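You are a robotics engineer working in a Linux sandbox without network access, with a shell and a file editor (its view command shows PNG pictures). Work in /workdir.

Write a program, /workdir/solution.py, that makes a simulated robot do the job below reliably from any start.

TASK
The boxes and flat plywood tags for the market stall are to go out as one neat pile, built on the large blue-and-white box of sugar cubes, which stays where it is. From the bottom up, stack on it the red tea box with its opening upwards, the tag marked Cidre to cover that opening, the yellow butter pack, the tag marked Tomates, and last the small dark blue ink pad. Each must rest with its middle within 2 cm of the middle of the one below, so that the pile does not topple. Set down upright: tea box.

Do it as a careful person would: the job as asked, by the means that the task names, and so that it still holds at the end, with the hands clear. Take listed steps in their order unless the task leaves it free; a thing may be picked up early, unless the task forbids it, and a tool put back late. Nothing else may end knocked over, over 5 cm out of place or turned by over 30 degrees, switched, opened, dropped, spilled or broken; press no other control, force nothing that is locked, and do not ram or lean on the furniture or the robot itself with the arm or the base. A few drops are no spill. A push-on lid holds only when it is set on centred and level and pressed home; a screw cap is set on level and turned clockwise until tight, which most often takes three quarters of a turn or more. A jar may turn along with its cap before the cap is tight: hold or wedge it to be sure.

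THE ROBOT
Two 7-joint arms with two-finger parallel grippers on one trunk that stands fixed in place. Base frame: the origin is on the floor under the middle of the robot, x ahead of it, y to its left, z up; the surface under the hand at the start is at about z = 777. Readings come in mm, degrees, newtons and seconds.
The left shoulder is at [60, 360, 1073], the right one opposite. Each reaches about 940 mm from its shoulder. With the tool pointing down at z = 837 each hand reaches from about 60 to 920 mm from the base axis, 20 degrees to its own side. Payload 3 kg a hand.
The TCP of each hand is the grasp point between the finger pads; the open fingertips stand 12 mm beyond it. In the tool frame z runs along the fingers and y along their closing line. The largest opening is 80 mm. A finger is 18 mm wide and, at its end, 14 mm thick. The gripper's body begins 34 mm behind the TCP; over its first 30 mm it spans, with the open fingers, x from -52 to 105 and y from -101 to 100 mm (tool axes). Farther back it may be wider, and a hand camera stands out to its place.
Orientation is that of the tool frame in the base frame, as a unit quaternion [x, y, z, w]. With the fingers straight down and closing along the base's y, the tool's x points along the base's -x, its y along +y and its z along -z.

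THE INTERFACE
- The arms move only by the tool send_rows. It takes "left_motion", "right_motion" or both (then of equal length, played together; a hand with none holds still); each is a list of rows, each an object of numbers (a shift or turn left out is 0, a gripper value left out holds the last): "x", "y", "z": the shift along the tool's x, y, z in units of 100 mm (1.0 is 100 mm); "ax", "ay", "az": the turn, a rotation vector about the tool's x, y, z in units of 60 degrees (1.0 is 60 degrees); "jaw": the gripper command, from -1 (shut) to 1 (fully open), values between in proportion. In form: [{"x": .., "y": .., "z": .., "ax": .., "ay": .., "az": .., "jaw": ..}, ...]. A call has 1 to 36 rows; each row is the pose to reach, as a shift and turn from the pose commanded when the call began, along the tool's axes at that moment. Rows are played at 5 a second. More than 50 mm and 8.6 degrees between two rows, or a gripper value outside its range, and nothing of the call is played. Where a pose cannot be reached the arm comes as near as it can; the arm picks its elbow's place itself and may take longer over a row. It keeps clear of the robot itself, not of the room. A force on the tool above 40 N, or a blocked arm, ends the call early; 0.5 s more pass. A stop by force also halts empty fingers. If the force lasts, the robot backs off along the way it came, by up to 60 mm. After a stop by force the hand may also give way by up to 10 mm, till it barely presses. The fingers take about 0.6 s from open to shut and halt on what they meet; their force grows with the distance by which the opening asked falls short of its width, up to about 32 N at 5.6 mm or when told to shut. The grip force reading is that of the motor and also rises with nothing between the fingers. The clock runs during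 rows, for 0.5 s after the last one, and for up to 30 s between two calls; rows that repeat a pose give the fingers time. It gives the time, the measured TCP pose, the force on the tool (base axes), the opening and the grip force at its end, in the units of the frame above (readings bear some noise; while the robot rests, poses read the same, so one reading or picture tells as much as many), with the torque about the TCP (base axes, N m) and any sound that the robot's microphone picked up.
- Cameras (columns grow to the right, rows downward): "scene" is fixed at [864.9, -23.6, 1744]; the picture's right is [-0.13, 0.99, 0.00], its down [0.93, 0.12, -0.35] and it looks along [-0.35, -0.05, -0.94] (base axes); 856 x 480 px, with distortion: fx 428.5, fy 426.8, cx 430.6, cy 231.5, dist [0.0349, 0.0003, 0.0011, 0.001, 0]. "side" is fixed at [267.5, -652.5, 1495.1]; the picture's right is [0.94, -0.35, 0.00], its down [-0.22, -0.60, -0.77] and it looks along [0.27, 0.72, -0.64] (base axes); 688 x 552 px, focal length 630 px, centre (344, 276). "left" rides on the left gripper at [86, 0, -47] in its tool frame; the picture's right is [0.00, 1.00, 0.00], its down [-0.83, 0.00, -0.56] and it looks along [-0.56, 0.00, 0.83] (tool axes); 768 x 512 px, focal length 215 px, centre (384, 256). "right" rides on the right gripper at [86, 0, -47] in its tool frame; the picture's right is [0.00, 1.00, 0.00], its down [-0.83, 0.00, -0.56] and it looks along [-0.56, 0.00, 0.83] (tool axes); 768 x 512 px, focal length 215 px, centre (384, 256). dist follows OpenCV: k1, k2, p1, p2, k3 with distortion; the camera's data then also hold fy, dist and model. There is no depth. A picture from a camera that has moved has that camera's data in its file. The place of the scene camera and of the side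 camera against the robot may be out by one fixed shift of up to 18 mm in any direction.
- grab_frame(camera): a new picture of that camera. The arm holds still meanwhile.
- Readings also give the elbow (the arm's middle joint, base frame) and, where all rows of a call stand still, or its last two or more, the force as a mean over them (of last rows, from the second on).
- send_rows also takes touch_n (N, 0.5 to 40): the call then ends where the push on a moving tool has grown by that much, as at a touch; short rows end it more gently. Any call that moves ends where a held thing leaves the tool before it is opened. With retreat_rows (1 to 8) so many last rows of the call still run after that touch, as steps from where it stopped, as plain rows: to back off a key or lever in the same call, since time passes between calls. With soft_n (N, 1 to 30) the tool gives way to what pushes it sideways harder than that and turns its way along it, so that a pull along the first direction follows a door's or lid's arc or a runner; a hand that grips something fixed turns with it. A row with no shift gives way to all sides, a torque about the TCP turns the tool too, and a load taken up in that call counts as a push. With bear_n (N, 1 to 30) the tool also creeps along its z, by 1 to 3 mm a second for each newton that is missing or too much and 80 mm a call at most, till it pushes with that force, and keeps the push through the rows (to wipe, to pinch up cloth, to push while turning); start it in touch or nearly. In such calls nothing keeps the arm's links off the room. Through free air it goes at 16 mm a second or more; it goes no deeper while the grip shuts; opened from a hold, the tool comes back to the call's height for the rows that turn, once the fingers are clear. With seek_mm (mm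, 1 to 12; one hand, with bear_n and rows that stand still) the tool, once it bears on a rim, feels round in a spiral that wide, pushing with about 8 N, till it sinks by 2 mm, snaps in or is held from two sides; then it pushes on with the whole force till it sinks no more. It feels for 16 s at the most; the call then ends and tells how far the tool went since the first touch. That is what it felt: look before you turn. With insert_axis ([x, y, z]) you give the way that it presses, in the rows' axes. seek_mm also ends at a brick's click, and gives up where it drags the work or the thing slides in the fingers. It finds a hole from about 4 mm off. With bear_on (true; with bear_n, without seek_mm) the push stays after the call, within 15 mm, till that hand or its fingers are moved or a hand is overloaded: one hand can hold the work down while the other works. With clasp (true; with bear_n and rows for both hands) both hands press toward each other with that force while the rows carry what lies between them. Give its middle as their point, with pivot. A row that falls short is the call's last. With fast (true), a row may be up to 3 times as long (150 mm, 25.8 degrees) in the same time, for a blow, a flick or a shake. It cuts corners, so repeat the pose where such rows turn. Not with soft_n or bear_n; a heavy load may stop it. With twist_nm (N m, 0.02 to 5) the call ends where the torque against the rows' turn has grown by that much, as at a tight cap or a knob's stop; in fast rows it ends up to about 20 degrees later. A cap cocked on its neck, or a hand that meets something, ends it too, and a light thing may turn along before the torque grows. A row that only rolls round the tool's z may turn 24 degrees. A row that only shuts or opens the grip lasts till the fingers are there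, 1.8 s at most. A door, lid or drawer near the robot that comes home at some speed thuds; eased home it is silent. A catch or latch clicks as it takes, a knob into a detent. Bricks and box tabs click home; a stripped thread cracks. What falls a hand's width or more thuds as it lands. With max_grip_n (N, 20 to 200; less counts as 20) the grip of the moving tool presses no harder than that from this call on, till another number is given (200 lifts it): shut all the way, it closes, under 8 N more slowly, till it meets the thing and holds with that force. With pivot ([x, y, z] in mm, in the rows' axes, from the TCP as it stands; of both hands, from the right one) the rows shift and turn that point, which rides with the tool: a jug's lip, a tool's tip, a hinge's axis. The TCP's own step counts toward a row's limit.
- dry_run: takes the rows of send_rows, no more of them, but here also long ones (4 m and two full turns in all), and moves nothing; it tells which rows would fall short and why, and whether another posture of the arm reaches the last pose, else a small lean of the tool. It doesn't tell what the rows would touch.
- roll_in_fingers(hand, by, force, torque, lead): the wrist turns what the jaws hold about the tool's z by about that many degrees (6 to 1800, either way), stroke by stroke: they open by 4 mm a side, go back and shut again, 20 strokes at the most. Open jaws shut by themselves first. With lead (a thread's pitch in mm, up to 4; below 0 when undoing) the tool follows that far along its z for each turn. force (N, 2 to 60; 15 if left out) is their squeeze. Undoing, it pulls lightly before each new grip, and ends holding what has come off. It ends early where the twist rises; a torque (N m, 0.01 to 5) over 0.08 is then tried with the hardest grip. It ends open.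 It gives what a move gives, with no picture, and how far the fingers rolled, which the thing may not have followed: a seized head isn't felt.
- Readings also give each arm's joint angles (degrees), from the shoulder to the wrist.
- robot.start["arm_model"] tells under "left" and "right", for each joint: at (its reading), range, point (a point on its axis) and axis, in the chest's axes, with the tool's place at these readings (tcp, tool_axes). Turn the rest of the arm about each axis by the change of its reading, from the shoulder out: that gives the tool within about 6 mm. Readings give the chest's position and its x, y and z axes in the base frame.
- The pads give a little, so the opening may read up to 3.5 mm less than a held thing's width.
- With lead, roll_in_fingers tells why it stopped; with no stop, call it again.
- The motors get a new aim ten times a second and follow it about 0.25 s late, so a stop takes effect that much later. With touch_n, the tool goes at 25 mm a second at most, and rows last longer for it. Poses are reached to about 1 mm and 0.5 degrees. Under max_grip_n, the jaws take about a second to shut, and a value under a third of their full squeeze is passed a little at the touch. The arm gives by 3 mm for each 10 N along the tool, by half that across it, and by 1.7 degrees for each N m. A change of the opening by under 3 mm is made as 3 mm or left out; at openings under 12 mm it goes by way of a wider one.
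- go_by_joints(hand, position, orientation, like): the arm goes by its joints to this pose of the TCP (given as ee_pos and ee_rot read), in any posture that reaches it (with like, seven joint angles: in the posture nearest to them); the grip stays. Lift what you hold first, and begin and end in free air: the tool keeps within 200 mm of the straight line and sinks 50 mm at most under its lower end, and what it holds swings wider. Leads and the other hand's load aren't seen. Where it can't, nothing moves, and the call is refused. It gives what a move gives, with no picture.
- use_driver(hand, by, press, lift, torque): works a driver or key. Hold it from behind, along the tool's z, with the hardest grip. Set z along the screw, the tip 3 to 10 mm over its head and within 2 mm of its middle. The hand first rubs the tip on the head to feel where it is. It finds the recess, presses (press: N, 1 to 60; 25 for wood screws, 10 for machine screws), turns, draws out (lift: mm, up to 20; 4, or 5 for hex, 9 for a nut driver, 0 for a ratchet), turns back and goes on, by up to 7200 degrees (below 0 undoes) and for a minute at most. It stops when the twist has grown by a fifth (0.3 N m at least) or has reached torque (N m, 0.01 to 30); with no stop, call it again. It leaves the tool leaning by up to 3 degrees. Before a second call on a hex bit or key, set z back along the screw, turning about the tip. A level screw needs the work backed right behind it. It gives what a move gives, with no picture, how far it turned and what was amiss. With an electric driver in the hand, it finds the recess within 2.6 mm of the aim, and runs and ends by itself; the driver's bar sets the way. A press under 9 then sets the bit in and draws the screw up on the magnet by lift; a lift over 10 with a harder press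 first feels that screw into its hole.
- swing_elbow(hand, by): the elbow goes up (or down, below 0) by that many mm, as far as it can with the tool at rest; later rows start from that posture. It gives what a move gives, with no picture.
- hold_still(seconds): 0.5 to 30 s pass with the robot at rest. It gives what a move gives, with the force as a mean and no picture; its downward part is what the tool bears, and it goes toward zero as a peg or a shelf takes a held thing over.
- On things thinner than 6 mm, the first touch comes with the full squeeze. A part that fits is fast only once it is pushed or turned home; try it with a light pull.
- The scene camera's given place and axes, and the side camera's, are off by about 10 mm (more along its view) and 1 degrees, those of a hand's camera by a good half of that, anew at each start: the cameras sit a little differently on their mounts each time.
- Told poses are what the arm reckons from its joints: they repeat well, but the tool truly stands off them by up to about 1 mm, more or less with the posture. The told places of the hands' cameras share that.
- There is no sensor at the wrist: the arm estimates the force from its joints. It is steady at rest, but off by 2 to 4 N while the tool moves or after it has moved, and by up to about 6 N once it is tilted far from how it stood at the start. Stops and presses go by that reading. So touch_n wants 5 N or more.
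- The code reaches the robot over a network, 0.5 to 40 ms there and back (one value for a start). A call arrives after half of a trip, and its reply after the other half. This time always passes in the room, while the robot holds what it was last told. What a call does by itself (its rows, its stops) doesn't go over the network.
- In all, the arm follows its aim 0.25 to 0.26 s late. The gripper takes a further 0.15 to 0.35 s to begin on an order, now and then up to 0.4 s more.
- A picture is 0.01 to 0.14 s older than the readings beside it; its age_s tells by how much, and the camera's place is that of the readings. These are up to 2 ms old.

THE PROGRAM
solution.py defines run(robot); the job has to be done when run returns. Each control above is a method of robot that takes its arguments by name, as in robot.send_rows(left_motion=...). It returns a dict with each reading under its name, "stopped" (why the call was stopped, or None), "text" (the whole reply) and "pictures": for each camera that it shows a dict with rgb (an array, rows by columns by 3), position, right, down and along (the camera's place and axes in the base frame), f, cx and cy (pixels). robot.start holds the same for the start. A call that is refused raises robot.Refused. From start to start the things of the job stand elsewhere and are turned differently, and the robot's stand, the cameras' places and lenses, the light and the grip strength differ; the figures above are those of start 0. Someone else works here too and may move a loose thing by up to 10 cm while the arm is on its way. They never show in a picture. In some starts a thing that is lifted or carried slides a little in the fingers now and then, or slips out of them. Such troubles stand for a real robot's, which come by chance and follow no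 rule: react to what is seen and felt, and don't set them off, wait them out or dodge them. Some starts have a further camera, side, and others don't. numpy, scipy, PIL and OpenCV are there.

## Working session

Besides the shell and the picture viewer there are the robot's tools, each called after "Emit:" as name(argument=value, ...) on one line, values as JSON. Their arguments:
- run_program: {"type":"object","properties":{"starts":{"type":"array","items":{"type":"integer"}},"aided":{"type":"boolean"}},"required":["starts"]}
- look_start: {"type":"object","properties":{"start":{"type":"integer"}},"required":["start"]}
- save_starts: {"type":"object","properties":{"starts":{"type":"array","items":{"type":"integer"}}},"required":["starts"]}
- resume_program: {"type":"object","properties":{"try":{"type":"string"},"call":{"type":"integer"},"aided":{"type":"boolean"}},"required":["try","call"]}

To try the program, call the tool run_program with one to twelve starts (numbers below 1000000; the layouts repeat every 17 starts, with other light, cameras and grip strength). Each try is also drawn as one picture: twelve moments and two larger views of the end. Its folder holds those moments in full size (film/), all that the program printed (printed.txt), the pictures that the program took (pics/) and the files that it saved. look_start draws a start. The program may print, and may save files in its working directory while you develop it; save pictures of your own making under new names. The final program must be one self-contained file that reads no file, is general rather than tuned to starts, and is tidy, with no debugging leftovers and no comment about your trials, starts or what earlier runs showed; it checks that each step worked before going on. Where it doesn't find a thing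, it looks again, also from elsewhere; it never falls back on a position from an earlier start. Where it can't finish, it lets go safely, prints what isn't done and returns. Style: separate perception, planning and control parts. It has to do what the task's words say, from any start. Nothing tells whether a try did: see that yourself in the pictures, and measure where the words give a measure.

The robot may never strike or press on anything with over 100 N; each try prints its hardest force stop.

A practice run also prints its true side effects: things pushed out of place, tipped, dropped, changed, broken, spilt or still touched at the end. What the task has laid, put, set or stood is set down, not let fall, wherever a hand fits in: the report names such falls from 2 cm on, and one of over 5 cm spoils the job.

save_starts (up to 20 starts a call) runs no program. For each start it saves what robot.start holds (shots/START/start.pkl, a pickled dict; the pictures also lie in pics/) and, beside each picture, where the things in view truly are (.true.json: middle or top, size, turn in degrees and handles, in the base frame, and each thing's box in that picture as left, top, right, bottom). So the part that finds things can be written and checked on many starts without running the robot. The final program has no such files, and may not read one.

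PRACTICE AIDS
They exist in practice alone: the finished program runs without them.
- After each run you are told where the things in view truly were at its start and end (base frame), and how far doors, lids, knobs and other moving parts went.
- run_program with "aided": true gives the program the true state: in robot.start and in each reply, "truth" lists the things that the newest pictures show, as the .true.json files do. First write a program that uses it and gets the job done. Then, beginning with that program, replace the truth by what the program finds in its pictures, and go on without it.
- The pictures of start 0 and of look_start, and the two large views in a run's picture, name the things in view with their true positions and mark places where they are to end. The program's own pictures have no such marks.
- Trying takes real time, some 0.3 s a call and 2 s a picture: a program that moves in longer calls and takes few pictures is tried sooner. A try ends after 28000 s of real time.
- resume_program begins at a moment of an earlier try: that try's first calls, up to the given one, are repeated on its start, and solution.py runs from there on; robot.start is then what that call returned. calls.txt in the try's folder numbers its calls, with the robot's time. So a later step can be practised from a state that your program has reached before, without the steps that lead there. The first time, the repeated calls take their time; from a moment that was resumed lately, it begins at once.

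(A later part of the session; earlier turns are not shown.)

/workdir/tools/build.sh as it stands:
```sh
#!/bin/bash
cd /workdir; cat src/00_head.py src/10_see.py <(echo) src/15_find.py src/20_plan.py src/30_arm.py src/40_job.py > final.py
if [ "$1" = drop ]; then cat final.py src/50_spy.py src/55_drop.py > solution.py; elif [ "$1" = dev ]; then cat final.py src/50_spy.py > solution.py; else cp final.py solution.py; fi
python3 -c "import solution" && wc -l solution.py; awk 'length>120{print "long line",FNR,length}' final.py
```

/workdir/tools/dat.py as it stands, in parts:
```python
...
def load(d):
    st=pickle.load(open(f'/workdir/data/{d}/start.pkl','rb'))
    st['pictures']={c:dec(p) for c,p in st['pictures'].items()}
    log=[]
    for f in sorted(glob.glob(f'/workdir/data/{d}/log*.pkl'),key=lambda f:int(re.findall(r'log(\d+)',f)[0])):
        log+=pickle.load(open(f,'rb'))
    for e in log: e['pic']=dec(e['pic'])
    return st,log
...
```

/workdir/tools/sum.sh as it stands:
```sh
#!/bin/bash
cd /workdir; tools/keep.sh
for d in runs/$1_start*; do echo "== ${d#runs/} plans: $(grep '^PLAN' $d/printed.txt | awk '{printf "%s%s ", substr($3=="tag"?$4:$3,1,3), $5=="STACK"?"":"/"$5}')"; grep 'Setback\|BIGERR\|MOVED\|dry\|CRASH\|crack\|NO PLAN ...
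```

```bash
cd /workdir && tools/build.sh; tools/sum.sh 022 30; grep -n "^PLAN" runs/022_start114/printed.txt | cut -c1-150; grep -n -B6 -A8 "passed its" runs/022_start114/printed.txt | cut -c1-190 | head -60
```

```text
2067 solution.py
== 022_start114 plans: Cid/PUSH but/REMOVE tea tea tea tea Cid Cid ink/REMOVE ink/REMOVE ink/REMOVE but Tom ink 
  !! MOVED butter pack [574.0, 233.0, 808.0] -> [663.0, 221.0, 808.0] reach_for/attempt/run/run
  CONFIRM butter pack sup 0.09 ov 0.19 merit 0.23 gap 1.8 12.6 at [574. 231. 807.] yaw 173 tilt 0 err [-87.5  18.1  -1.4] -11.8 ttilt 0 BIGE
SB butter pack: the butter pack does not show where it should be
SB tea box:  7 (left hand): the held thing left the tool
SB tea box:  7 (left hand): the held thing left the tool
SB tea box: there is nothing between the fingers
SB tag Cidre:  15 (left hand): the force on the tool passed its limit at 40 N (the readings are from after the stop)
SB tag Cidre:  4 (left hand): the held thing left the tool
SB ink pad: the right hand fell short by 14 mm
SB ink pad: the right hand fell short by 12 mm
== 022_start119 plans: tea tea tea Cid but but but Tom ink 
SB tea box: the hand met something on its way down
SB tea box:  2 (left hand): the held thing left the tool
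SB butter pack: there is nothing between the fingers
  !! MOVED butter pack [740.0, -285.0, 797.0] -> [806.0, -320.0, 797.0] reach_for/attempt/run/run
SB butter pack: the butter pack does not show where it should be
56:PLAN #95 tag Cidre PUSH right cost 4.4 grip [61. -0. 13.] [  5. -12.] [  5. -12.] by [119.  11.   0.] 24 14.1s
70:PLAN #109 butter pack REMOVE left cost 2.2 grip [ 0.  0. 12.] [6. 0.] [6. 0.] by [-25. 325.   0.] 74 10.9s
89:PLAN #132 tea box STACK left cost 6.3 grip [ 0.  0. 15.] [6. 0.] [-7.  0.] by [ -37. -452.   54.] 80 11.2s
112:PLAN #162 tea box STACK left cost 6.3 grip [ 0.  0. 15.] [4. 0.] [-7.  0.] by [ -29. -356.   54.] 80 11.3s
136:PLAN #192 tea box STACK left cost 6.3 grip [ 0.  0. 15.] [1. 0.] [-7.  0.] by [ -20. -237.   54.] 80 11.2s
161:PLAN #224 tea box STACK left cost 6.2 grip [ 0. -1. 15.] [4. 0.] [-7.  0.] by [ -17. -226.   54.] 80 11.2s
182:PLAN #243 tag Cidre STACK left cost 0.3 grip [ 0.  0. 11.] [6. 0.] [-7.  0.] by [146. 137. 132.] 80 11.5s
221:PLAN #285 tag Cidre STACK left cost 0.3 grip [-8.  0. 11.] [6. 0.] [-8.  0.] by [147. 135. 132.] 80 12.7s
253:PLAN #321 ink pad REMOVE right cost 2.7 grip [ 7. -0. 11.] [  6. -16.] [  6. -16.] by [125. -75.   0.] 72 15.9s
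267:PLAN #342 ink pad REMOVE right cost 2.8 grip [ 0.  0. 11.] [  6. -16.] [  6. -16.] by [125. -75.   0.] 72 15.4s
280:PLAN #363 ink pad REMOVE right cost 2.9 grip [14.  0. 11.] [  6. -16.] [  6. -16.] by [125. -75.   0.] 72 15.6s
300:PLAN #382 butter pack STACK left cost 0.1 grip [ 0.  0. -2.] [6. 0.] [-7.  0.] by [-126.  150.  135.] 74 0.2s
320:PLAN #400 tag Tomates STACK left cost 1.7 grip [-8.  0. 12.] [ 5. -6.] [-8. -6.] by [ 205. -122.  175.] 80 0.1s
342:PLAN #420 ink pad STACK left cost 0.3 grip [ 0.  0. 10.] [ 6. -8.] [-8. -8.] by [167. 148. 178.] 72 0.1s
198-  TRACK #259 tag Cidre held sup 0.98 ov 0.53 merit 1.35 gap 0.4 0.5 at [392. 234. 817.] yaw -174 tilt 0 err [ 0.7  0.2 -0.4] 0.2 ttilt 0
199-   #260 t=375.1 l n=10 [537.1, 369.3, 956.6] F=[0.2, -0.6, 0.9] w=69.1 g=19.2  
200-  TRACK #261 tag Cidre held sup 0.93 ov 0.54 merit 1.31 gap 0.8 0.3 at [536. 369. 945.] yaw 173 tilt 1 err [ 0.2 -0.5 -0.5] 0.1 ttilt 0
201-  CONFIRM tea box sup 1.00 ov 0.78 merit 1.55 gap 0.6 0.3 at [537. 369. 881.] yaw -7 tilt 0 err [-1.3  0.3 -0.2] -0.1 ttilt 0
202-   #262 t=376.1 l n=1 [538.0, 369.0, 956.5] F=[-1.0, 0.7, -1.2] w=69.1 g=19.7  
203-   #263 t=377.4 l n=4 [537.9, 369.0, 942.0] F=[2.3, -0.3, 0.4] w=69.1 g=18.8  
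204:   #264 t=380.8 l n=19 [537.3, 368.5, 927.9] F=[-2.0, -0.7, 5.3] w=69.1 g=19.2 stopped in row 15 (left hand): the force on the tool passed its limit  
205-   #266 t=384.4 l n=11 [392.6, 235.2, 824.0] F=[0.9, 0.4, -0.9] w=69.1 g=19.2  
206-   #267 t=386.5 l n=8 [392.4, 234.9, 801.1] F=[0.1, -1.0, 1.8] w=69.1 g=19.2  
207:Setback with the tag Cidre: stopped in row 15 (left hand): the force on the tool passed its limit at 40 N (the readings are from after the stop); the commanded pose is now the measured o
208-   #268 t=387.6 l n=2 [392.3, 234.9, 801.0] F=[-0.4, -0.2, 0.5] w=79.9 g=0.0  
209-   #269 t=388.9 l n=4 [391.6, 235.6, 865.7] F=[0.3, -0.4, -1.5] w=79.9 g=0.1  
210-   #271 t=390.9 l n=7 [364.1, 246.2, 1077.2] F=[0.6, -0.8, 0.7] w=79.9 g=0.1  
211-   #274 t=393.3 l n=9 [413.1, 291.1, 1017.0] F=[-0.1, -0.9, -1.5] w=79.9 g=0.1  
212-   #277 t=395.7 l n=9 [438.8, 217.4, 987.3] F=[1.9, -0.3, 0.4] w=79.9 g=0.1  
213-   #280 t=398.0 l n=9 [370.9, 179.5, 1017.1] F=[2.0, 1.4, 0.0] w=79.9 g=0.0  
214-   #283 t=400.4 l n=9 [392.3, 234.7, 977.1] F=[0.4, -0.5, -1.4] w=79.9 g=0.0  
215-  FIND #284 tag Cidre 5 views sup 1.00 ov 0.65 merit 1.45 at [391. 235. 789.] yaw -174 tilt 0 err [-0.3 -0.4 -0.8] 0.2 ttilt 0 [99. 69.  3.] 0.5s
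```

```bash
cd /workdir && grep -n "stopped\|LOWER" runs/022_start114/printed.txt | cut -c1-170; sed -n 228,300p runs/022_start114/printed.txt | grep -v "n=9 \|TRACK.* 5 sup" | cut -c1-170
```

```text
62:   #101 t=126.6 r n=14 [210.2, 214.9, 801.1] F=[1.1, -0.8, 0.2] w=23.8 g=0.0 stopped in row 12 (right hand): the force on the tool changed by as mu 
100:   #143 t=201.7 l n=17 [560.9, 648.2, 886.0] F=[-0.2, 1.3, -1.0] w=62.6 g=0.0 stopped in row 7 (left hand): the held thing left the tool; the comman 
101:Setback with the tea box: stopped in row 7 (left hand): the held thing left the tool; the commanded pose is now the measured one
123:   #173 t=243.3 l n=14 [552.1, 571.4, 949.5] F=[0.3, 2.0, -1.4] w=62.6 g=0.1 stopped in row 7 (left hand): the held thing left the tool; the comman 
124:Setback with the tea box: stopped in row 7 (left hand): the held thing left the tool; the commanded pose is now the measured one
177:   #239 t=341.7 l n=20 [537.3, 369.5, 893.7] F=[0.9, -0.2, -3.2] w=64.4 g=18.0 stopped in row 9 (left hand): the force on the tool changed by as much 
178:  LOWER early -0.0
188:   #249 t=366.0 l n=14 [392.2, 234.6, 799.6] F=[0.2, -1.3, 1.4] w=79.2 g=0.0 stopped in row 10 (left hand): the force on the tool changed by as muc 
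204:   #264 t=380.8 l n=19 [537.3, 368.5, 927.9] F=[-2.0, -0.7, 5.3] w=69.1 g=19.2 stopped in row 15 (left hand): the force on the tool passed its limit  
207:Setback with the tag Cidre: stopped in row 15 (left hand): the force on the tool passed its limit at 40 N (the readings are from after the stop); the commanded pose i
227:   #291 t=424.4 l n=14 [399.2, 234.9, 799.8] F=[-0.3, -0.4, -0.2] w=79.9 g=0.0 stopped in row 11 (left hand): the force on the tool changed by as muc 
237:   #300 t=432.7 l n=4 [545.6, 370.2, 940.8] F=[2.3, -1.9, 1.8] w=64.4 g=0.1 stopped in row 4 (left hand): the held thing left the tool; the comman 
238:Setback with the tag Cidre: stopped in row 4 (left hand): the held thing left the tool; the commanded pose is now the measured one
294:   #377 t=577.2 r n=19 [383.8, 225.1, 804.2] F=[0.8, -0.9, 1.2] w=59.8 g=19.3 stopped in row 9 (right hand): the force on the tool changed by as muc 
295:  LOWER early -1.2
315:   #396 t=606.8 l n=20 [538.0, 370.8, 940.7] F=[-0.8, -1.2, -2.5] w=60.1 g=14.2 stopped in row 10 (left hand): the force on the tool changed by as muc 
316:  LOWER early 0.1
326:   #406 t=620.2 l n=14 [341.9, 492.2, 801.5] F=[-0.2, -0.8, 0.7] w=79.9 g=0.0 stopped in row 7 (left hand): the force on the tool changed by as much 
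337:   #416 t=631.5 l n=19 [546.3, 371.3, 976.2] F=[-1.8, -0.8, 3.2] w=69.1 g=18.7 stopped in row 10 (left hand): the force on the tool changed by as muc 
338:  LOWER early -1.6
357:   #434 t=653.3 l n=19 [538.5, 371.6, 985.6] F=[-0.3, 0.4, 0.0] w=59.4 g=18.7 stopped in row 7 (left hand): the force on the tool changed by as much 
358:  LOWER early 3.1
   #292 t=425.1 l n=1 [399.0, 235.6, 800.9] F=[0.4, -0.6, 0.0] w=79.9 g=0.0  
  CONFIRM tag Cidre sup 0.98 ov 0.64 merit 1.42 gap 0.6 0.1 at [392. 235. 789.] yaw -174 tilt 0 err [ 0.6 -0.2 -0.8] 0.1 ttilt 0
   #294 t=426.6 l n=2 [399.0, 235.9, 800.4] F=[0.7, -0.2, -0.6] w=69.1 g=17.4  
   #295 t=427.5 l n=2 [398.9, 235.3, 828.7] F=[1.1, 0.2, -2.1] w=69.1 g=17.4  
  TRACK #296 tag Cidre held sup 0.96 ov 0.53 merit 1.33 gap 0.4 0.4 at [391. 234. 817.] yaw -174 tilt 0 err [ 0.9  0.4 -0.7] 0.3 ttilt 0
   #297 t=430.3 l n=10 [545.7, 370.1, 956.1] F=[-0.4, -2.2, -1.1] w=69.1 g=17.2  
  TRACK #298 tag Cidre held sup 0.88 ov 0.52 merit 1.24 gap 0.7 0.4 at [538. 371. 944.] yaw 172 tilt 0 err [ 0.5  0.2 -0.6] 0.4 ttilt 0
  CONFIRM tea box sup 0.99 ov 0.58 merit 1.39 gap 0.6 0.6 at [537. 370. 881.] yaw -7 tilt 0 err [-1.2  0.9 -0.2] 0.1 ttilt 0
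   #299 t=431.2 l n=1 [545.4, 370.4, 956.1] F=[-0.6, -2.1, -1.2] w=69.1 g=17.8  
   #300 t=432.7 l n=4 [545.6, 370.2, 940.8] F=[2.3, -1.9, 1.8] w=64.4 g=0.1 stopped in row 4 (left hand): the held thing left the tool; the comman 
Setback with the tag Cidre: stopped in row 4 (left hand): the held thing left the tool; the commanded pose is now the measured one
   #302 t=435.5 l n=2 [545.5, 370.2, 940.8] F=[2.3, -1.8, 1.9] w=79.6 g=0.0  
   #303 t=436.8 l n=4 [545.4, 369.9, 1005.9] F=[-1.0, -1.5, -1.8] w=79.6 g=0.0  
   #305 t=438.0 l n=3 [515.0, 369.8, 1077.3] F=[1.8, -2.6, -0.8] w=79.6 g=0.1  
  FIND #318 tag Cidre 5 views sup 0.99 ov 0.69 merit 1.47 at [538. 372. 921.] yaw -7 tilt 0 err [ 0.5  0.6 -0.9] 0.5 ttilt 0 [99. 69.  3.] 1.1s
  CLUTTER #318 4645 0.5s
   #319 t=468.4 l n=11 [307.1, 607.9, 1132.2] F=[1.1, 0.3, -1.2] w=79.6 g=0.1  
PLAN #321 ink pad REMOVE right cost 2.7 grip [ 7. -0. 11.] [  6. -16.] [  6. -16.] by [125. -75.   0.] 72 15.9s
   #322 t=474.2 r n=20 [256.4, 286.5, 902.5] F=[1.0, -2.5, -0.6] w=72.0 g=0.1  
Setback with the ink pad: the right hand fell short by 14 mm
   #323 t=474.9 r n=4 [256.1, 286.3, 902.9] F=[0.4, -2.9, -0.8] w=72.0 g=0.1  
   #324 t=479.5 r n=20 [410.7, -359.0, 1134.6] F=[0.5, -1.2, -0.6] w=72.0 g=0.1  
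   #326 t=482.1 l n=10 [350.4, 251.0, 1076.3] F=[0.8, -1.2, -0.9] w=79.6 g=0.0  
  CLUTTER #339 4662 0.5s
   #340 t=511.6 l n=12 [309.7, 606.7, 1132.6] F=[-0.1, 1.3, -0.1] w=79.6 g=0.2  
PLAN #342 ink pad REMOVE right cost 2.8 grip [ 0.  0. 11.] [  6. -16.] [  6. -16.] by [125. -75.   0.] 72 15.4s
   #343 t=517.5 r n=20 [251.2, 288.0, 904.6] F=[0.8, -1.1, 0.3] w=72.0 g=0.0  
Setback with the ink pad: the right hand fell short by 12 mm
   #344 t=518.2 r n=4 [251.6, 287.6, 904.6] F=[1.4, -2.4, 0.1] w=72.0 g=0.0  
   #345 t=522.7 r n=20 [411.9, -359.7, 1133.4] F=[1.2, -0.2, 2.1] w=72.0 g=0.2  
   #347 t=525.3 l n=10 [350.8, 251.2, 1076.2] F=[1.8, 0.5, -2.1] w=79.6 g=0.1  
  CLUTTER #360 4654 0.6s
   #361 t=555.7 l n=12 [308.8, 606.2, 1132.9] F=[0.0, -1.0, 1.0] w=79.6 g=0.0  
PLAN #363 ink pad REMOVE right cost 2.9 grip [14.  0. 11.] [  6. -16.] [  6. -16.] by [125. -75.   0.] 72 15.6s
   #364 t=561.8 r n=20 [264.8, 298.4, 902.0] F=[0.6, -1.7, 1.5] w=72.0 g=0.0  
   #365 t=564.0 r n=7 [259.8, 300.2, 870.5] F=[0.1, -1.7, 0.4] w=72.0 g=0.0  
  TRACK #366 ink pad 1 sup 0.96 ov 0.96 merit 1.63 gap 1.3 0.3 at [248. 299. 794.] yaw 6 tilt 0 err [ 1.6 -0.3 -0.9] -0.2 ttilt 0
   #367 t=565.4 r n=4 [261.1, 300.1, 855.0] F=[0.9, -2.5, 0.8] w=72.0 g=0.1  
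   #368 t=568.1 r n=11 [260.8, 300.0, 805.2] F=[0.7, -1.2, 1.0] w=72.0 g=0.0  
  CONFIRM ink pad sup 0.93 ov 0.93 merit 1.58 gap 0.5 0.1 at [247. 299. 794.] yaw 6 tilt 0 err [ 1.  -0.3 -0.9] -0.3 ttilt 0
   #370 t=569.7 r n=2 [260.9, 300.0, 804.1] F=[0.5, -0.5, 1.4] w=59.8 g=19.7  
   #371 t=570.8 r n=3 [261.2, 299.5, 837.6] F=[1.1, -1.4, -0.6] w=59.8 g=19.6  
  TRACK #372 ink pad held sup 1.00 ov 0.93 merit 1.65 gap 2.2 0.4 at [247. 298. 828.] yaw 5 tilt 1 err [ 0.7 -0.8  0.4] 0.5 ttilt 0
   #373 t=572.6 r n=6 [384.6, 224.7, 833.0] F=[1.2, -1.5, 0.5] w=59.8 g=19.4  
  TRACK #374 ink pad held sup 0.98 ov 0.95 merit 1.64 gap 1.7 0.6 at [370. 223. 823.] yaw 5 tilt 1 err [ 0.3 -0.6  0.3] 0.4 ttilt 0
   #375 t=573.5 r n=1 [384.1, 224.8, 832.5] F=[1.9, -1.6, 0.1] w=59.8 g=19.8  
   #376 t=575.0 r n=5 [383.3, 225.3, 812.9] F=[-0.3, -1.7, 0.1] w=59.8 g=20.1  
   #377 t=577.2 r n=19 [383.8, 225.1, 804.2] F=[0.8, -0.9, 1.2] w=59.8 g=19.3 stopped in row 9 (right hand): the force on the tool changed by as muc 
  LOWER early -1.2
   #378 t=578.5 r n=2 [383.8, 225.1, 804.2] F=[0.8, -1.0, 1.1] w=72.7 g=0.0  
   #379 t=579.8 r n=4 [383.4, 224.3, 869.6] F=[0.2, -0.6, -0.8] w=72.7 g=0.0  
  TRACK #380 ink pad 1 sup 0.91 ov 0.97 merit 1.59 gap 1.1 0.2 at [370. 224. 794.] yaw 6 tilt 0 err [ 1.3 -0.4 -0.8] 0.7 ttilt 0
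   #381 t=584.6 r n=19 [408.4, -361.2, 1130.2] F=[1.0, -1.2, 1.1] w=72.7 g=0.2  
PLAN #382 butter pack STACK left cost 0.1 grip [ 0.  0. -2.] [6. 0.] [-7.  0.] by [-126.  150.  135.] 74 0.2s
```

```bash
cd /workdir && cat > solution.py <<'EOF'
def run(robot):
    def show(r,w): print(w,r['time_s'],r['left_ee_pos'],r['left_wrist_force'],r['left_ft_torque'],r['left_grip_width'],r['left_grip_force'],r['left_joint angles'],r['stopped'])
    show(robot.hold_still(seconds=0.5),'start')
    for i in range(18):
        r=robot.send_rows(left_motion=[dict(z=0.012)]); show(r,i)
        if r['left_wrist_force'][2]>20 or r['stopped']: break
    robot.grab_frame(camera='left')
EOF
```

```text
(no output)
```

Emit:
resume_program(try="022_start114", call=263, aided=true)

```text
start 114: the program ran to its end; ended at 389 s after 15 calls; force stops 1, the hardest at 40 N; side effects: crate tag is still touched; picture: runs/023_start114/film.png
truly, at the start (base frame, mm): tea box middle [574.0, 822.0, 827.0], turned 6.0 degrees; sugar box middle [537.0, 370.0, 815.0], turned -7.0 degrees; plywood crate tag middle [271.0, 221.0, 789.0], turned 6.0 degrees; butter pack middle [574.0, 233.0, 808.0], turned 6.0 degrees; plywood crate tag middle [334.0, 493.0, 789.0], turned 6.0 degrees; ink pad middle [246.0, 299.0, 795.0], turned 6.0 degrees; clothes peg middle [258.0, 687.0, 793.0], turned 36.0 degrees; clothes peg jaw middle [262.0, 679.0, 793.0], turned to -0.0 degrees (shut 0.0, open 17.0); clothes peg middle [315.0, 734.0, 793.0], turned 15.0 degrees; clothes peg jaw middle [317.0, 725.0, 793.0], turned to -0.0 degrees (shut 0.0, open 17.0); clothes peg middle [311.0, 648.0, 793.0], turned -15.0 degrees; clothes peg jaw middle [308.0, 639.0, 793.0], turned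 to -0.0 degrees (shut 0.0, open 17.0); clothes peg middle [361.0, 633.0, 793.0], turned 80.0 degrees; clothes peg jaw middle [370.0, 631.0, 793.0], turned to -0.0 degrees (shut 0.0, open 17.0); brown door handle middle [872.0, 52.0, 1060.0], turned to -0.0 degrees (shut 0.0, open 35.0); sink light switch middle [827.0, 279.0, 1129.0], turned to -0.0 degrees (shut 0.0, open 50.0)
truly, at the end (base frame, mm): tea box middle [538.0, 369.0, 881.0], turned -7.0 degrees; sugar box middle [537.0, 370.0, 815.0], turned -7.0 degrees; plywood crate tag middle [535.0, 369.0, 921.0], turned -7.0 degrees; butter pack middle [663.0, 221.0, 808.0], turned 5.0 degrees; ink pad middle [246.0, 299.0, 795.0], turned 6.0 degrees; date stamp middle [660.0, 500.0, 824.0], turned 6.0 degrees; ashtray middle [783.0, 315.0, 832.0], turned 6.0 degrees; clothes peg jaw middle [370.0, 631.0, 793.0], turned to -0.0 degrees (shut 0.0, open 17.0); sink light switch middle [827.0, 279.0, 1129.0], turned to -0.0 degrees (shut 0.0, open 50.0); clothes peg jaw middle [308.0, 639.0, 793.0], turned to -0.0 degrees (shut 0.0, open 17.0); clothes peg middle [311.0, 648.0, 793.0], turned -15.0 degrees; clothes peg jaw middle [317.0, 725.0, 793.0], turned to -0.0 degrees (shut 0.0, open 17.0); clothes peg middle [315.0, 734.0, 793.0], turned 15.0 degrees
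truly, parts that move: clothes peg jaw turns from 0 (shut) to 17 (open) degrees: -0 at the start, -0 to -0 on the way, -0 at the end; clothes peg jaw turns from 0 (shut) to 17 (open) degrees: -0 at the start, -0 to -0 on the way, -0 at the end; clothes peg jaw turns from 0 (shut) to 17 (open) degrees: -0 at the start, -0 to -0 on the way, -0 at the end; clothes peg jaw turns from 0 (shut) to 17 (open) degrees: -0 at the start, -0 to -0 on the way, -0 at the end; brown door handle turns from 0 (shut) to 35 (open) degrees: -0 at the start, -0 to -0 on the way, -0 at the end; sink light switch turns from 0 (shut) to 50 (open) degrees: -0 at the start, -0 to -0 on the way, -0 at the end; clothes peg jaw turns from 0 (shut) to 17 (open) degrees: -0 at the start, -0 to -0 on the way, -0 at the end
start 378.4 [538.2, 368.8, 941.8] [2.3, -0.3, 0.5] [0.03, 0.34, -0.02] 69.1 19.1 [39.2, -0.6, -40.3, 140.4, -1.0, 40.2, -7.1] None
0 379.1 [538.1, 368.8, 940.6] [1.1, 0.2, 1.9] [0.02, 0.2, -0.07] 69.1 19.0 [39.2, -0.4, -40.3, 140.4, -0.7, 39.9, -7.3] None
1 379.8 [537.6, 368.4, 938.5] [1.4, 0.5, 0.5] [0.0, 0.26, -0.03] 69.1 19.4 [39.2, -0.2, -40.2, 140.6, -0.6, 39.7, -7.4] None
2 380.5 [537.4, 368.8, 937.7] [1.0, -0.2, 0.5] [0.06, 0.19, -0.04] 69.1 18.6 [39.2, 0.0, -40.2, 140.6, -0.4, 39.5, -7.5] None
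3 381.2 [537.6, 368.8, 936.7] [-0.1, 0.3, 0.7] [-0.02, 0.11, -0.05] 69.1 19.3 [39.2, 0.1, -40.2, 140.6, -0.2, 39.3, -7.7] None
4 381.9 [537.5, 368.9, 935.5] [0.1, 0.0, 1.7] [0.04, 0.09, -0.01] 69.1 18.8 [39.2, 0.3, -40.2, 140.7, -0.1, 39.2, -7.8] None
5 382.6 [537.5, 369.0, 934.4] [-0.4, -1.3, 0.5] [0.17, 0.07, 0.03] 69.1 19.0 [39.2, 0.5, -40.2, 140.7, 0.1, 39.0, -7.9] None
6 383.4 [537.5, 368.8, 933.2] [-0.3, -0.5, -0.6] [0.1, 0.13, 0.07] 69.1 18.9 [39.2, 0.6, -40.1, 140.8, 0.3, 38.8, -8.0] None
7 384.1 [537.6, 368.9, 932.6] [-2.4, -0.4, 3.8] [0.06, 0.14, 0.03] 69.1 19.0 [39.1, 0.8, -40.1, 140.8, 0.4, 38.7, -8.2] None
8 384.8 [537.4, 368.9, 931.2] [1.0, -0.4, -0.1] [0.16, 0.25, 0.08] 69.1 19.7 [39.1, 1.0, -40.1, 140.9, 0.7, 38.4, -8.3] None
9 386.2 [537.2, 368.7, 929.4] [-0.7, -0.1, 3.4] [0.13, -0.05, 0.11] 69.1 19.8 [39.1, 1.3, -40.0, 140.9, 1.0, 38.2, -8.6] None
10 386.9 [537.2, 368.8, 928.6] [-0.4, -0.3, 3.6] [0.13, 0.1, 0.06] 69.1 19.0 [39.1, 1.4, -40.0, 141.0, 1.0, 38.1, -8.6] None
11 387.6 [537.2, 368.8, 928.0] [-2.6, 0.7, 5.4] [0.02, 0.01, 0.11] 69.1 19.0 [39.1, 1.5, -40.0, 141.0, 1.3, 38.0, -8.9] None
12 388.7 [537.0, 368.7, 928.2] [1.0, -1.1, 2.6] [0.06, 0.25, -0.01] 69.1 19.0 [39.0, 1.3, -40.0, 141.1, 1.1, 38.0, -8.6] stopped in row 1 (left hand): the force on the tool passed its limit at 40 N (the readings are from after the stop); the commanded pose is now the measured one
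```

```bash
cd /workdir && tools/build.sh
```

```text
2067 solution.py
```

```bash
cd /workdir && for n in tea Cidre butter Tomates ink; do echo -n "$n: "; cat runs/01[2-8]_start*/printed.txt | awk -v n=$n '/^PLAN/{c=($0 ~ n && $0 ~ /STACK/)} /LOWER early/{if(c) print $3}' | sort -n | tr '\n' ' ' | awk '{print NF, $1,$2,$3,$int(NF/4),$int(NF/2),$int(3*NF/4),$(NF-2),$(NF-1),$NF}'; done; ls runs/021_start119/pics/*.png | sed 's/.*pics.//' | tr '\n' ' '; cat runs/021_start119/pics/030_*.json | head -30; awk '{print $1,$2,substr($4,1,4)}' runs/021_start119/calls.txt | sed -n 75,135p | tr '\n' ';'
```

```text
tea: 57 -12.8 -5.7 -3.2 -0.7 0.4 1.3 2.6 3.9 4.9
Cidre: 54 -6.7 -6.7 -5.3 -3.7 -2.3 -1.1 0.1 0.4 1.0
butter: 52 -19.0 -11.2 -2.6 -0.8 0.1 1.0 2.3 2.9 3.2
Tomates: 50 -5.3 -2.6 -2.2 -0.7 0.0 0.9 3.7 4.1 5.5
ink: 49 -2.7 -2.1 -1.7 -1.1 -0.3 0.6 4.2 4.6 4.9
000_left.png 000_right.png 000_scene.png 000_side.png 004_left.png 008_left.png 011_left.png 014_left.png 018_left.png 023_right.png 026_right.png 030_right.png 033_right.png 036_right.png 040_right.png 043_right.png 047_right.png 050_right.png 053_right.png 057_right.png 061_right.png 064_right.png 067_right.png 071_right.png 074_right.png 078_right.png 081_right.png 084_right.png 088_right.png 091_right.png 095_right.png 098_right.png 101_right.png 105_right.png 110_left.png 113_left.png 116_left.png 120_left.png 123_left.png 128_left.png 131_left.png 136_left.png 138_left.png 146_left.png 150_left.png 154_left.png 157_left.png 160_left.png 163_left.png 169_right.png 175_right.png 178_right.png 180_right.png 187_right.png 192_right.png 195_right.png 200_right.png 202_right.png 209_right.png 214_right.png 220_right.png 223_right.png 225_right.png 232_right.png 237_right.png 240_right.png 244_right.png 246_right.png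 252_right.png {"position": [585.8, -56.9, 1053.5], "right": [-0.4987, 0.8667, -0.0021], "down": [0.8463, 0.4875, 0.2148], "along": [0.1872, 0.1054, -0.9766], "f": 214.8, "cx": 384.0, "cy": 256.0, "age_s": 0.03}75 91.1 dry_;76 93.5 send;77 93.5 grab;78 95.3 dry_;79 96.6 send;80 96.6 grab;81 96.6 dry_;82 98.9 send;83 98.9 grab;84 98.9 dry_;85 101.3 send;86 101.3 grab;87 101.3 dry_;88 103.8 send;89 103.8 grab;90 103.8 dry_;91 106.3 send;92 106.3 grab;93 110.5 send;94 110.5 dry_;95 112.7 send;96 112.7 grab;97 112.7 dry_;98 115.0 send;99 115.0 grab;100 115.0 dry_;101 117.5 send;102 117.5 grab;103 117.5 dry_;104 119.9 send;105 119.9 grab;106 119.9 dry_;107 122.2 send;108 122.2 grab;109 124.8 dry_;110 126.7 send;111 128.8 send;112 128.8 grab;113 130.2 send;114 132.9 send;115 132.9 grab;116 134.9 send;117 136.2 send;118 137.3 send;119 137.3 grab;120 139.7 send;121 139.7 grab;122 140.6 send;123 141.7 send;124 142.4 send;125 144.4 send;126 145.7 send;127 147.0 send;128 147.0 grab;129 148.4 send;130 148.4 dry_;131 149.7 send;132 149.8 grab;133 149.8 dry_;134 152.1 send;135 152.1 grab;
```

```bash
cd /workdir && python3 - <<'EOF'
import cv2,numpy as np,json
ims=[]
for n in ['128_left','131_left','136_left','138_left','146_left','150_left']:
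    im=cv2.imread(f'runs/021_start119/pics/{n}.png'); ims.append(cv2.resize(im,(480,320))); j=json.load(open(f'runs/021_start119/pics/{n}.json')); print(n,j['position'],j['along'])
cv2.imwrite('viz/a.png',np.vstack([np.hstack(ims[:3]),np.hstack(ims[3:])]))
EOF
grep -n "^PLAN" -A22 runs/022_start119/printed.txt | grep -v "n=9 \|TRACK.* 5 sup" | head -62 | cut -c1-170
```

```text
128_left [782.0, 108.6, 914.2] [0.5694, -0.6289, -0.5294]
131_left [781.9, 108.7, 849.4] [0.5696, -0.6288, -0.5293]
136_left [781.6, 108.7, 891.3] [0.5685, -0.6287, -0.5308]
138_left [632.1, -3.3, 938.5] [0.5447, -0.654, -0.5249]
146_left [632.4, -4.6, 994.0] [0.5446, -0.6531, -0.5262]
150_left [580.3, -1.7, 1114.1] [0.4648, -0.3142, -0.8278]
64:PLAN #109 tea box STACK left cost 4.2 grip [11.  0. 26.] [-48.  24.] [-50.  24.] by [-153. -114.   52.] 80 2.0s
65-   #110 t=132.0 l n=7 [848.0, 34.6, 940.6] F=[0.3, -0.3, -2.8] w=80.0 g=0.0  
66-   #111 t=134.0 l n=7 [848.1, 36.8, 911.9] F=[-0.6, 1.6, -0.2] w=80.0 g=0.1 stopped in row 7 (left hand): the force on the tool changed by as much 
67-Setback with the tea box: the hand met something on its way down
68-   #112 t=135.3 l n=4 [848.2, 36.5, 977.4] F=[1.3, -0.4, -0.9] w=80.0 g=0.0  
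69-   #114 t=137.1 l n=6 [725.5, 87.2, 1067.0] F=[3.1, 0.7, -2.1] w=80.0 g=0.0  
76-  CLUTTER #127 4928 0.7s
77:PLAN #128 tea box STACK left cost 4.6 grip [22. -0. 26.] [-48.  24.] [-50.  24.] by [-154. -115.   52.] 80 1.5s
78-   #129 t=150.6 l n=4 [840.4, 44.4, 941.9] F=[1.8, 1.4, 0.6] w=80.0 g=0.1  
79-   #130 t=152.7 l n=8 [840.9, 44.4, 907.2] F=[0.7, 0.9, 2.0] w=80.0 g=0.0  
80-  TRACK #131 tea box 1 sup 0.89 ov 0.80 merit 1.45 gap 0.7 0.2 at [855.  29. 816.] yaw 132 tilt 0 err [-0.5  1.  -0.4] 0.9 ttilt 0
81-   #132 t=154.1 l n=4 [840.7, 44.5, 892.3] F=[1.1, 0.5, 2.5] w=80.0 g=0.1  
82-   #133 t=156.8 l n=11 [840.9, 44.6, 841.7] F=[1.1, 1.6, 1.2] w=80.0 g=0.0  
83-  CONFIRM tea box sup 0.92 ov 0.83 merit 1.50 gap 1.1 0.3 at [855.  28. 816.] yaw 132 tilt 0 err [ 0.2  0.1 -0.4] 0.6 ttilt 0
84-   #135 t=158.8 l n=2 [840.7, 44.6, 841.7] F=[0.8, 1.4, 1.2] w=64.7 g=8.5  
85-   #136 t=160.1 l n=2 [840.7, 44.6, 841.6] F=[0.9, 1.5, 1.0] w=64.0 g=17.6  
86-   #137 t=160.9 l n=3 [840.7, 44.5, 863.8] F=[0.9, 0.7, -1.8] w=60.5 g=4.0 stopped in row 2 (left hand): the held thing left the tool; the comman 
87-   #139 t=163.2 l n=1 [840.6, 45.9, 879.1] F=[1.2, 0.4, -3.5] w=60.5 g=4.2  
88-   #140 t=166.4 l n=13 [840.1, 45.5, 844.8] F=[1.4, 2.0, -0.3] w=60.5 g=4.1 stopped in row 13 (left hand): the force on the tool changed by as muc 
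89-Setback with the tea box: stopped in row 2 (left hand): the held thing left the tool; the commanded pose is now the measured one
90-   #141 t=167.7 l n=2 [840.4, 45.5, 845.8] F=[0.3, 1.3, 1.2] w=79.6 g=0.0  
91-   #142 t=169.0 l n=4 [840.2, 45.6, 910.4] F=[2.3, 0.7, -0.9] w=79.6 g=0.1  
92-   #144 t=170.8 l n=6 [728.3, 91.4, 1068.0] F=[1.1, 1.5, -1.1] w=79.6 g=0.0  
97-  FIND #157 tea box 5 views sup 0.88 ov 0.69 merit 1.36 at [856.  30. 816.] yaw 133 tilt 0 err [ 0.2  0.6 -0.4] 0.8 ttilt 0 [139.  66.  78.] 0.3s
--
101:PLAN #158 tea box STACK left cost 4.6 grip [ 0.  0. 34.] [-47.  24.] [-50.  24.] by [-154. -117.   52.] 80 1.5s
102-   #159 t=184.9 l n=4 [855.5, 30.9, 948.7] F=[0.8, 2.7, -0.9] w=79.6 g=0.1  
103-   #160 t=187.0 l n=8 [855.8, 30.4, 914.3] F=[2.1, 0.5, 1.3] w=79.6 g=0.0  
104-  TRACK #161 tea box 1 sup 0.91 ov 0.81 merit 1.47 gap 0.8 0.1 at [855.  30. 816.] yaw 133 tilt 0 err [-0.4  0.1 -0.4] 0.7 ttilt 0
105-   #162 t=188.4 l n=4 [854.4, 29.9, 898.8] F=[1.2, 0.1, 1.6] w=79.6 g=0.1  
106-   #163 t=191.1 l n=11 [854.7, 30.2, 849.8] F=[3.2, 2.3, 0.6] w=79.6 g=0.0  
107-  CONFIRM tea box sup 0.81 ov 0.89 merit 1.43 gap 0.8 0.5 at [856.  30. 816.] yaw 133 tilt 0 err [ 0.3  0.5 -0.4] 1.2 ttilt 0
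108-   #165 t=192.9 l n=2 [854.8, 30.2, 849.7] F=[3.0, 2.0, 0.7] w=63.6 g=0.1  
109-   #166 t=194.0 l n=2 [854.7, 30.0, 849.6] F=[2.3, 2.0, 0.9] w=60.5 g=8.6  
110-   #167 t=195.1 l n=2 [854.7, 30.0, 849.6] F=[2.7, 2.4, 1.0] w=60.1 g=13.4  
111-   #168 t=196.2 l n=3 [854.7, 30.1, 891.6] F=[2.8, 1.9, -3.2] w=60.1 g=13.7  
112-  TRACK #169 tea box held sup 0.85 ov 0.89 merit 1.47 gap 0.6 0.1 at [855.  30. 858.] yaw 133 tilt 0 err [ 0.2 -0.3 -0.3] 0.7 ttilt 0
113-   #170 t=198.4 l n=8 [702.3, -86.0, 939.7] F=[-0.5, 1.8, -0.2] w=60.1 g=13.9  
114-  TRACK #171 tea box held sup 0.80 ov 0.83 merit 1.38 gap 0.6 0.3 at [703. -86. 906.] yaw 130 tilt 0 err [ 0.2 -0.4 -0.4] 0.3 ttilt 0
115-  CONFIRM sugar box sup 0.71 ov 0.80 merit 1.27 gap 1.5 0.3 at [703. -86. 803.] yaw 131 tilt 0 err [ 1.2  0.6 -1.4] 0.6 ttilt 0
116-   #172 t=199.3 l n=1 [701.8, -86.5, 939.7] F=[1.5, 2.1, 0.2] w=60.1 g=13.7  
117-   #173 t=201.4 l n=8 [702.3, -86.5, 909.7] F=[-0.3, 0.5, -1.2] w=60.1 g=13.8  
118-   #174 t=203.5 l n=19 [702.5, -86.5, 902.9] F=[0.7, 3.5, -1.7] w=60.1 g=13.9 stopped in row 8 (left hand): the force on the tool changed by as much 
119-  LOWER early 1.2
120-   #175 t=204.8 l n=2 [702.6, -86.5, 902.9] F=[0.5, 3.8, -0.7] w=80.0 g=0.1  
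121-   #176 t=206.2 l n=4 [702.9, -86.5, 967.8] F=[-0.1, 0.8, -1.2] w=80.0 g=0.0  
122-  TRACK #177 tea box 1 sup 0.92 ov 0.82 merit 1.50 gap 1.1 0.4 at [703. -85. 870.] yaw 131 tilt 0 err [-2.2  0.5 -0.3] 0.8 ttilt 0
123-   #178 t=210.1 l n=16 [411.1, 360.6, 1133.8] F=[1.5, -1.5, -1.5] w=80.0 g=0.1  
124:PLAN #179 tag Cidre STACK right cost 0.5 grip [ 8.  0. 12.] [-49.   0.] [-49.   0.] by [291. -60. 132.] 80 0.2s
125-   #180 t=213.1 r n=12 [407.0, -18.6, 889.8] F=[3.2, -2.0, 0.8] w=80.0 g=0.1  
126-   #181 t=215.2 r n=8 [407.5, -18.8, 855.4] F=[0.9, -1.0, 2.0] w=80.0 g=0.1  
127-  TRACK #182 tag Tomates 1 sup 0.95 ov 0.67 merit 1.42 gap 1.3 0.1 at [413. -25. 778.] yaw 131 tilt 0 err [-1.1  1.1 -0.2] 0.3 ttilt 0
128-   #183 t=216.6 r n=4 [408.6, -18.0, 839.8] F=[2.6, -1.2, -0.8] w=80.0 g=0.0  
130-   #185 t=221.7 r n=14 [408.1, -20.1, 789.7] F=[2.6, 0.4, 0.6] w=80.0 g=0.0 stopped in row 11 (right hand): the force on the tool changed by as mu 
131-   #186 t=222.4 r n=1 [408.2, -20.1, 790.5] F=[3.5, 0.1, -0.5] w=80.0 g=0.0  
132-  CONFIRM tag Cidre sup 0.94 ov 0.55 merit 1.32 gap 1.0 0.4 at [414. -26. 778.] yaw 132 tilt 0 err [-0.2  1.4 -0.2] 0.6 ttilt 0
133-   #188 t=223.8 r n=2 [408.1, -20.2, 790.0] F=[2.8, -0.2, -1.1] w=69.0 g=18.2  
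134-   #189 t=224.8 r n=2 [408.0, -20.2, 818.6] F=[1.9, 0.0, -3.0] w=69.0 g=18.3  
135-  TRACK #190 tag Tomates held sup 0.95 ov 0.59 merit 1.36 gap 1.1 0.4 at [413. -26. 807.] yaw 131 tilt 0 err [-0.9  0.9  0.9] 0.3 ttilt 0
136-   #191 t=228.0 r n=13 [697.1, -81.4, 945.7] F=[0.7, -1.4, -2.0] w=69.0 g=17.7  
137-  TRACK #192 tag Tomates held sup 0.94 ov 0.62 merit 1.38 gap 1.5 0.6 at [702. -87. 935.] yaw 130 tilt 1 err [-1.5 -0.   1.5] -0.5 ttilt 0
138-  CONFIRM tea box sup 0.99 ov 0.70 merit 1.48 gap 0.4 0.2 at [703. -85. 870.] yaw 130 tilt 0 err [-1.8  0.5 -0.3] 0.4 ttilt 0
```

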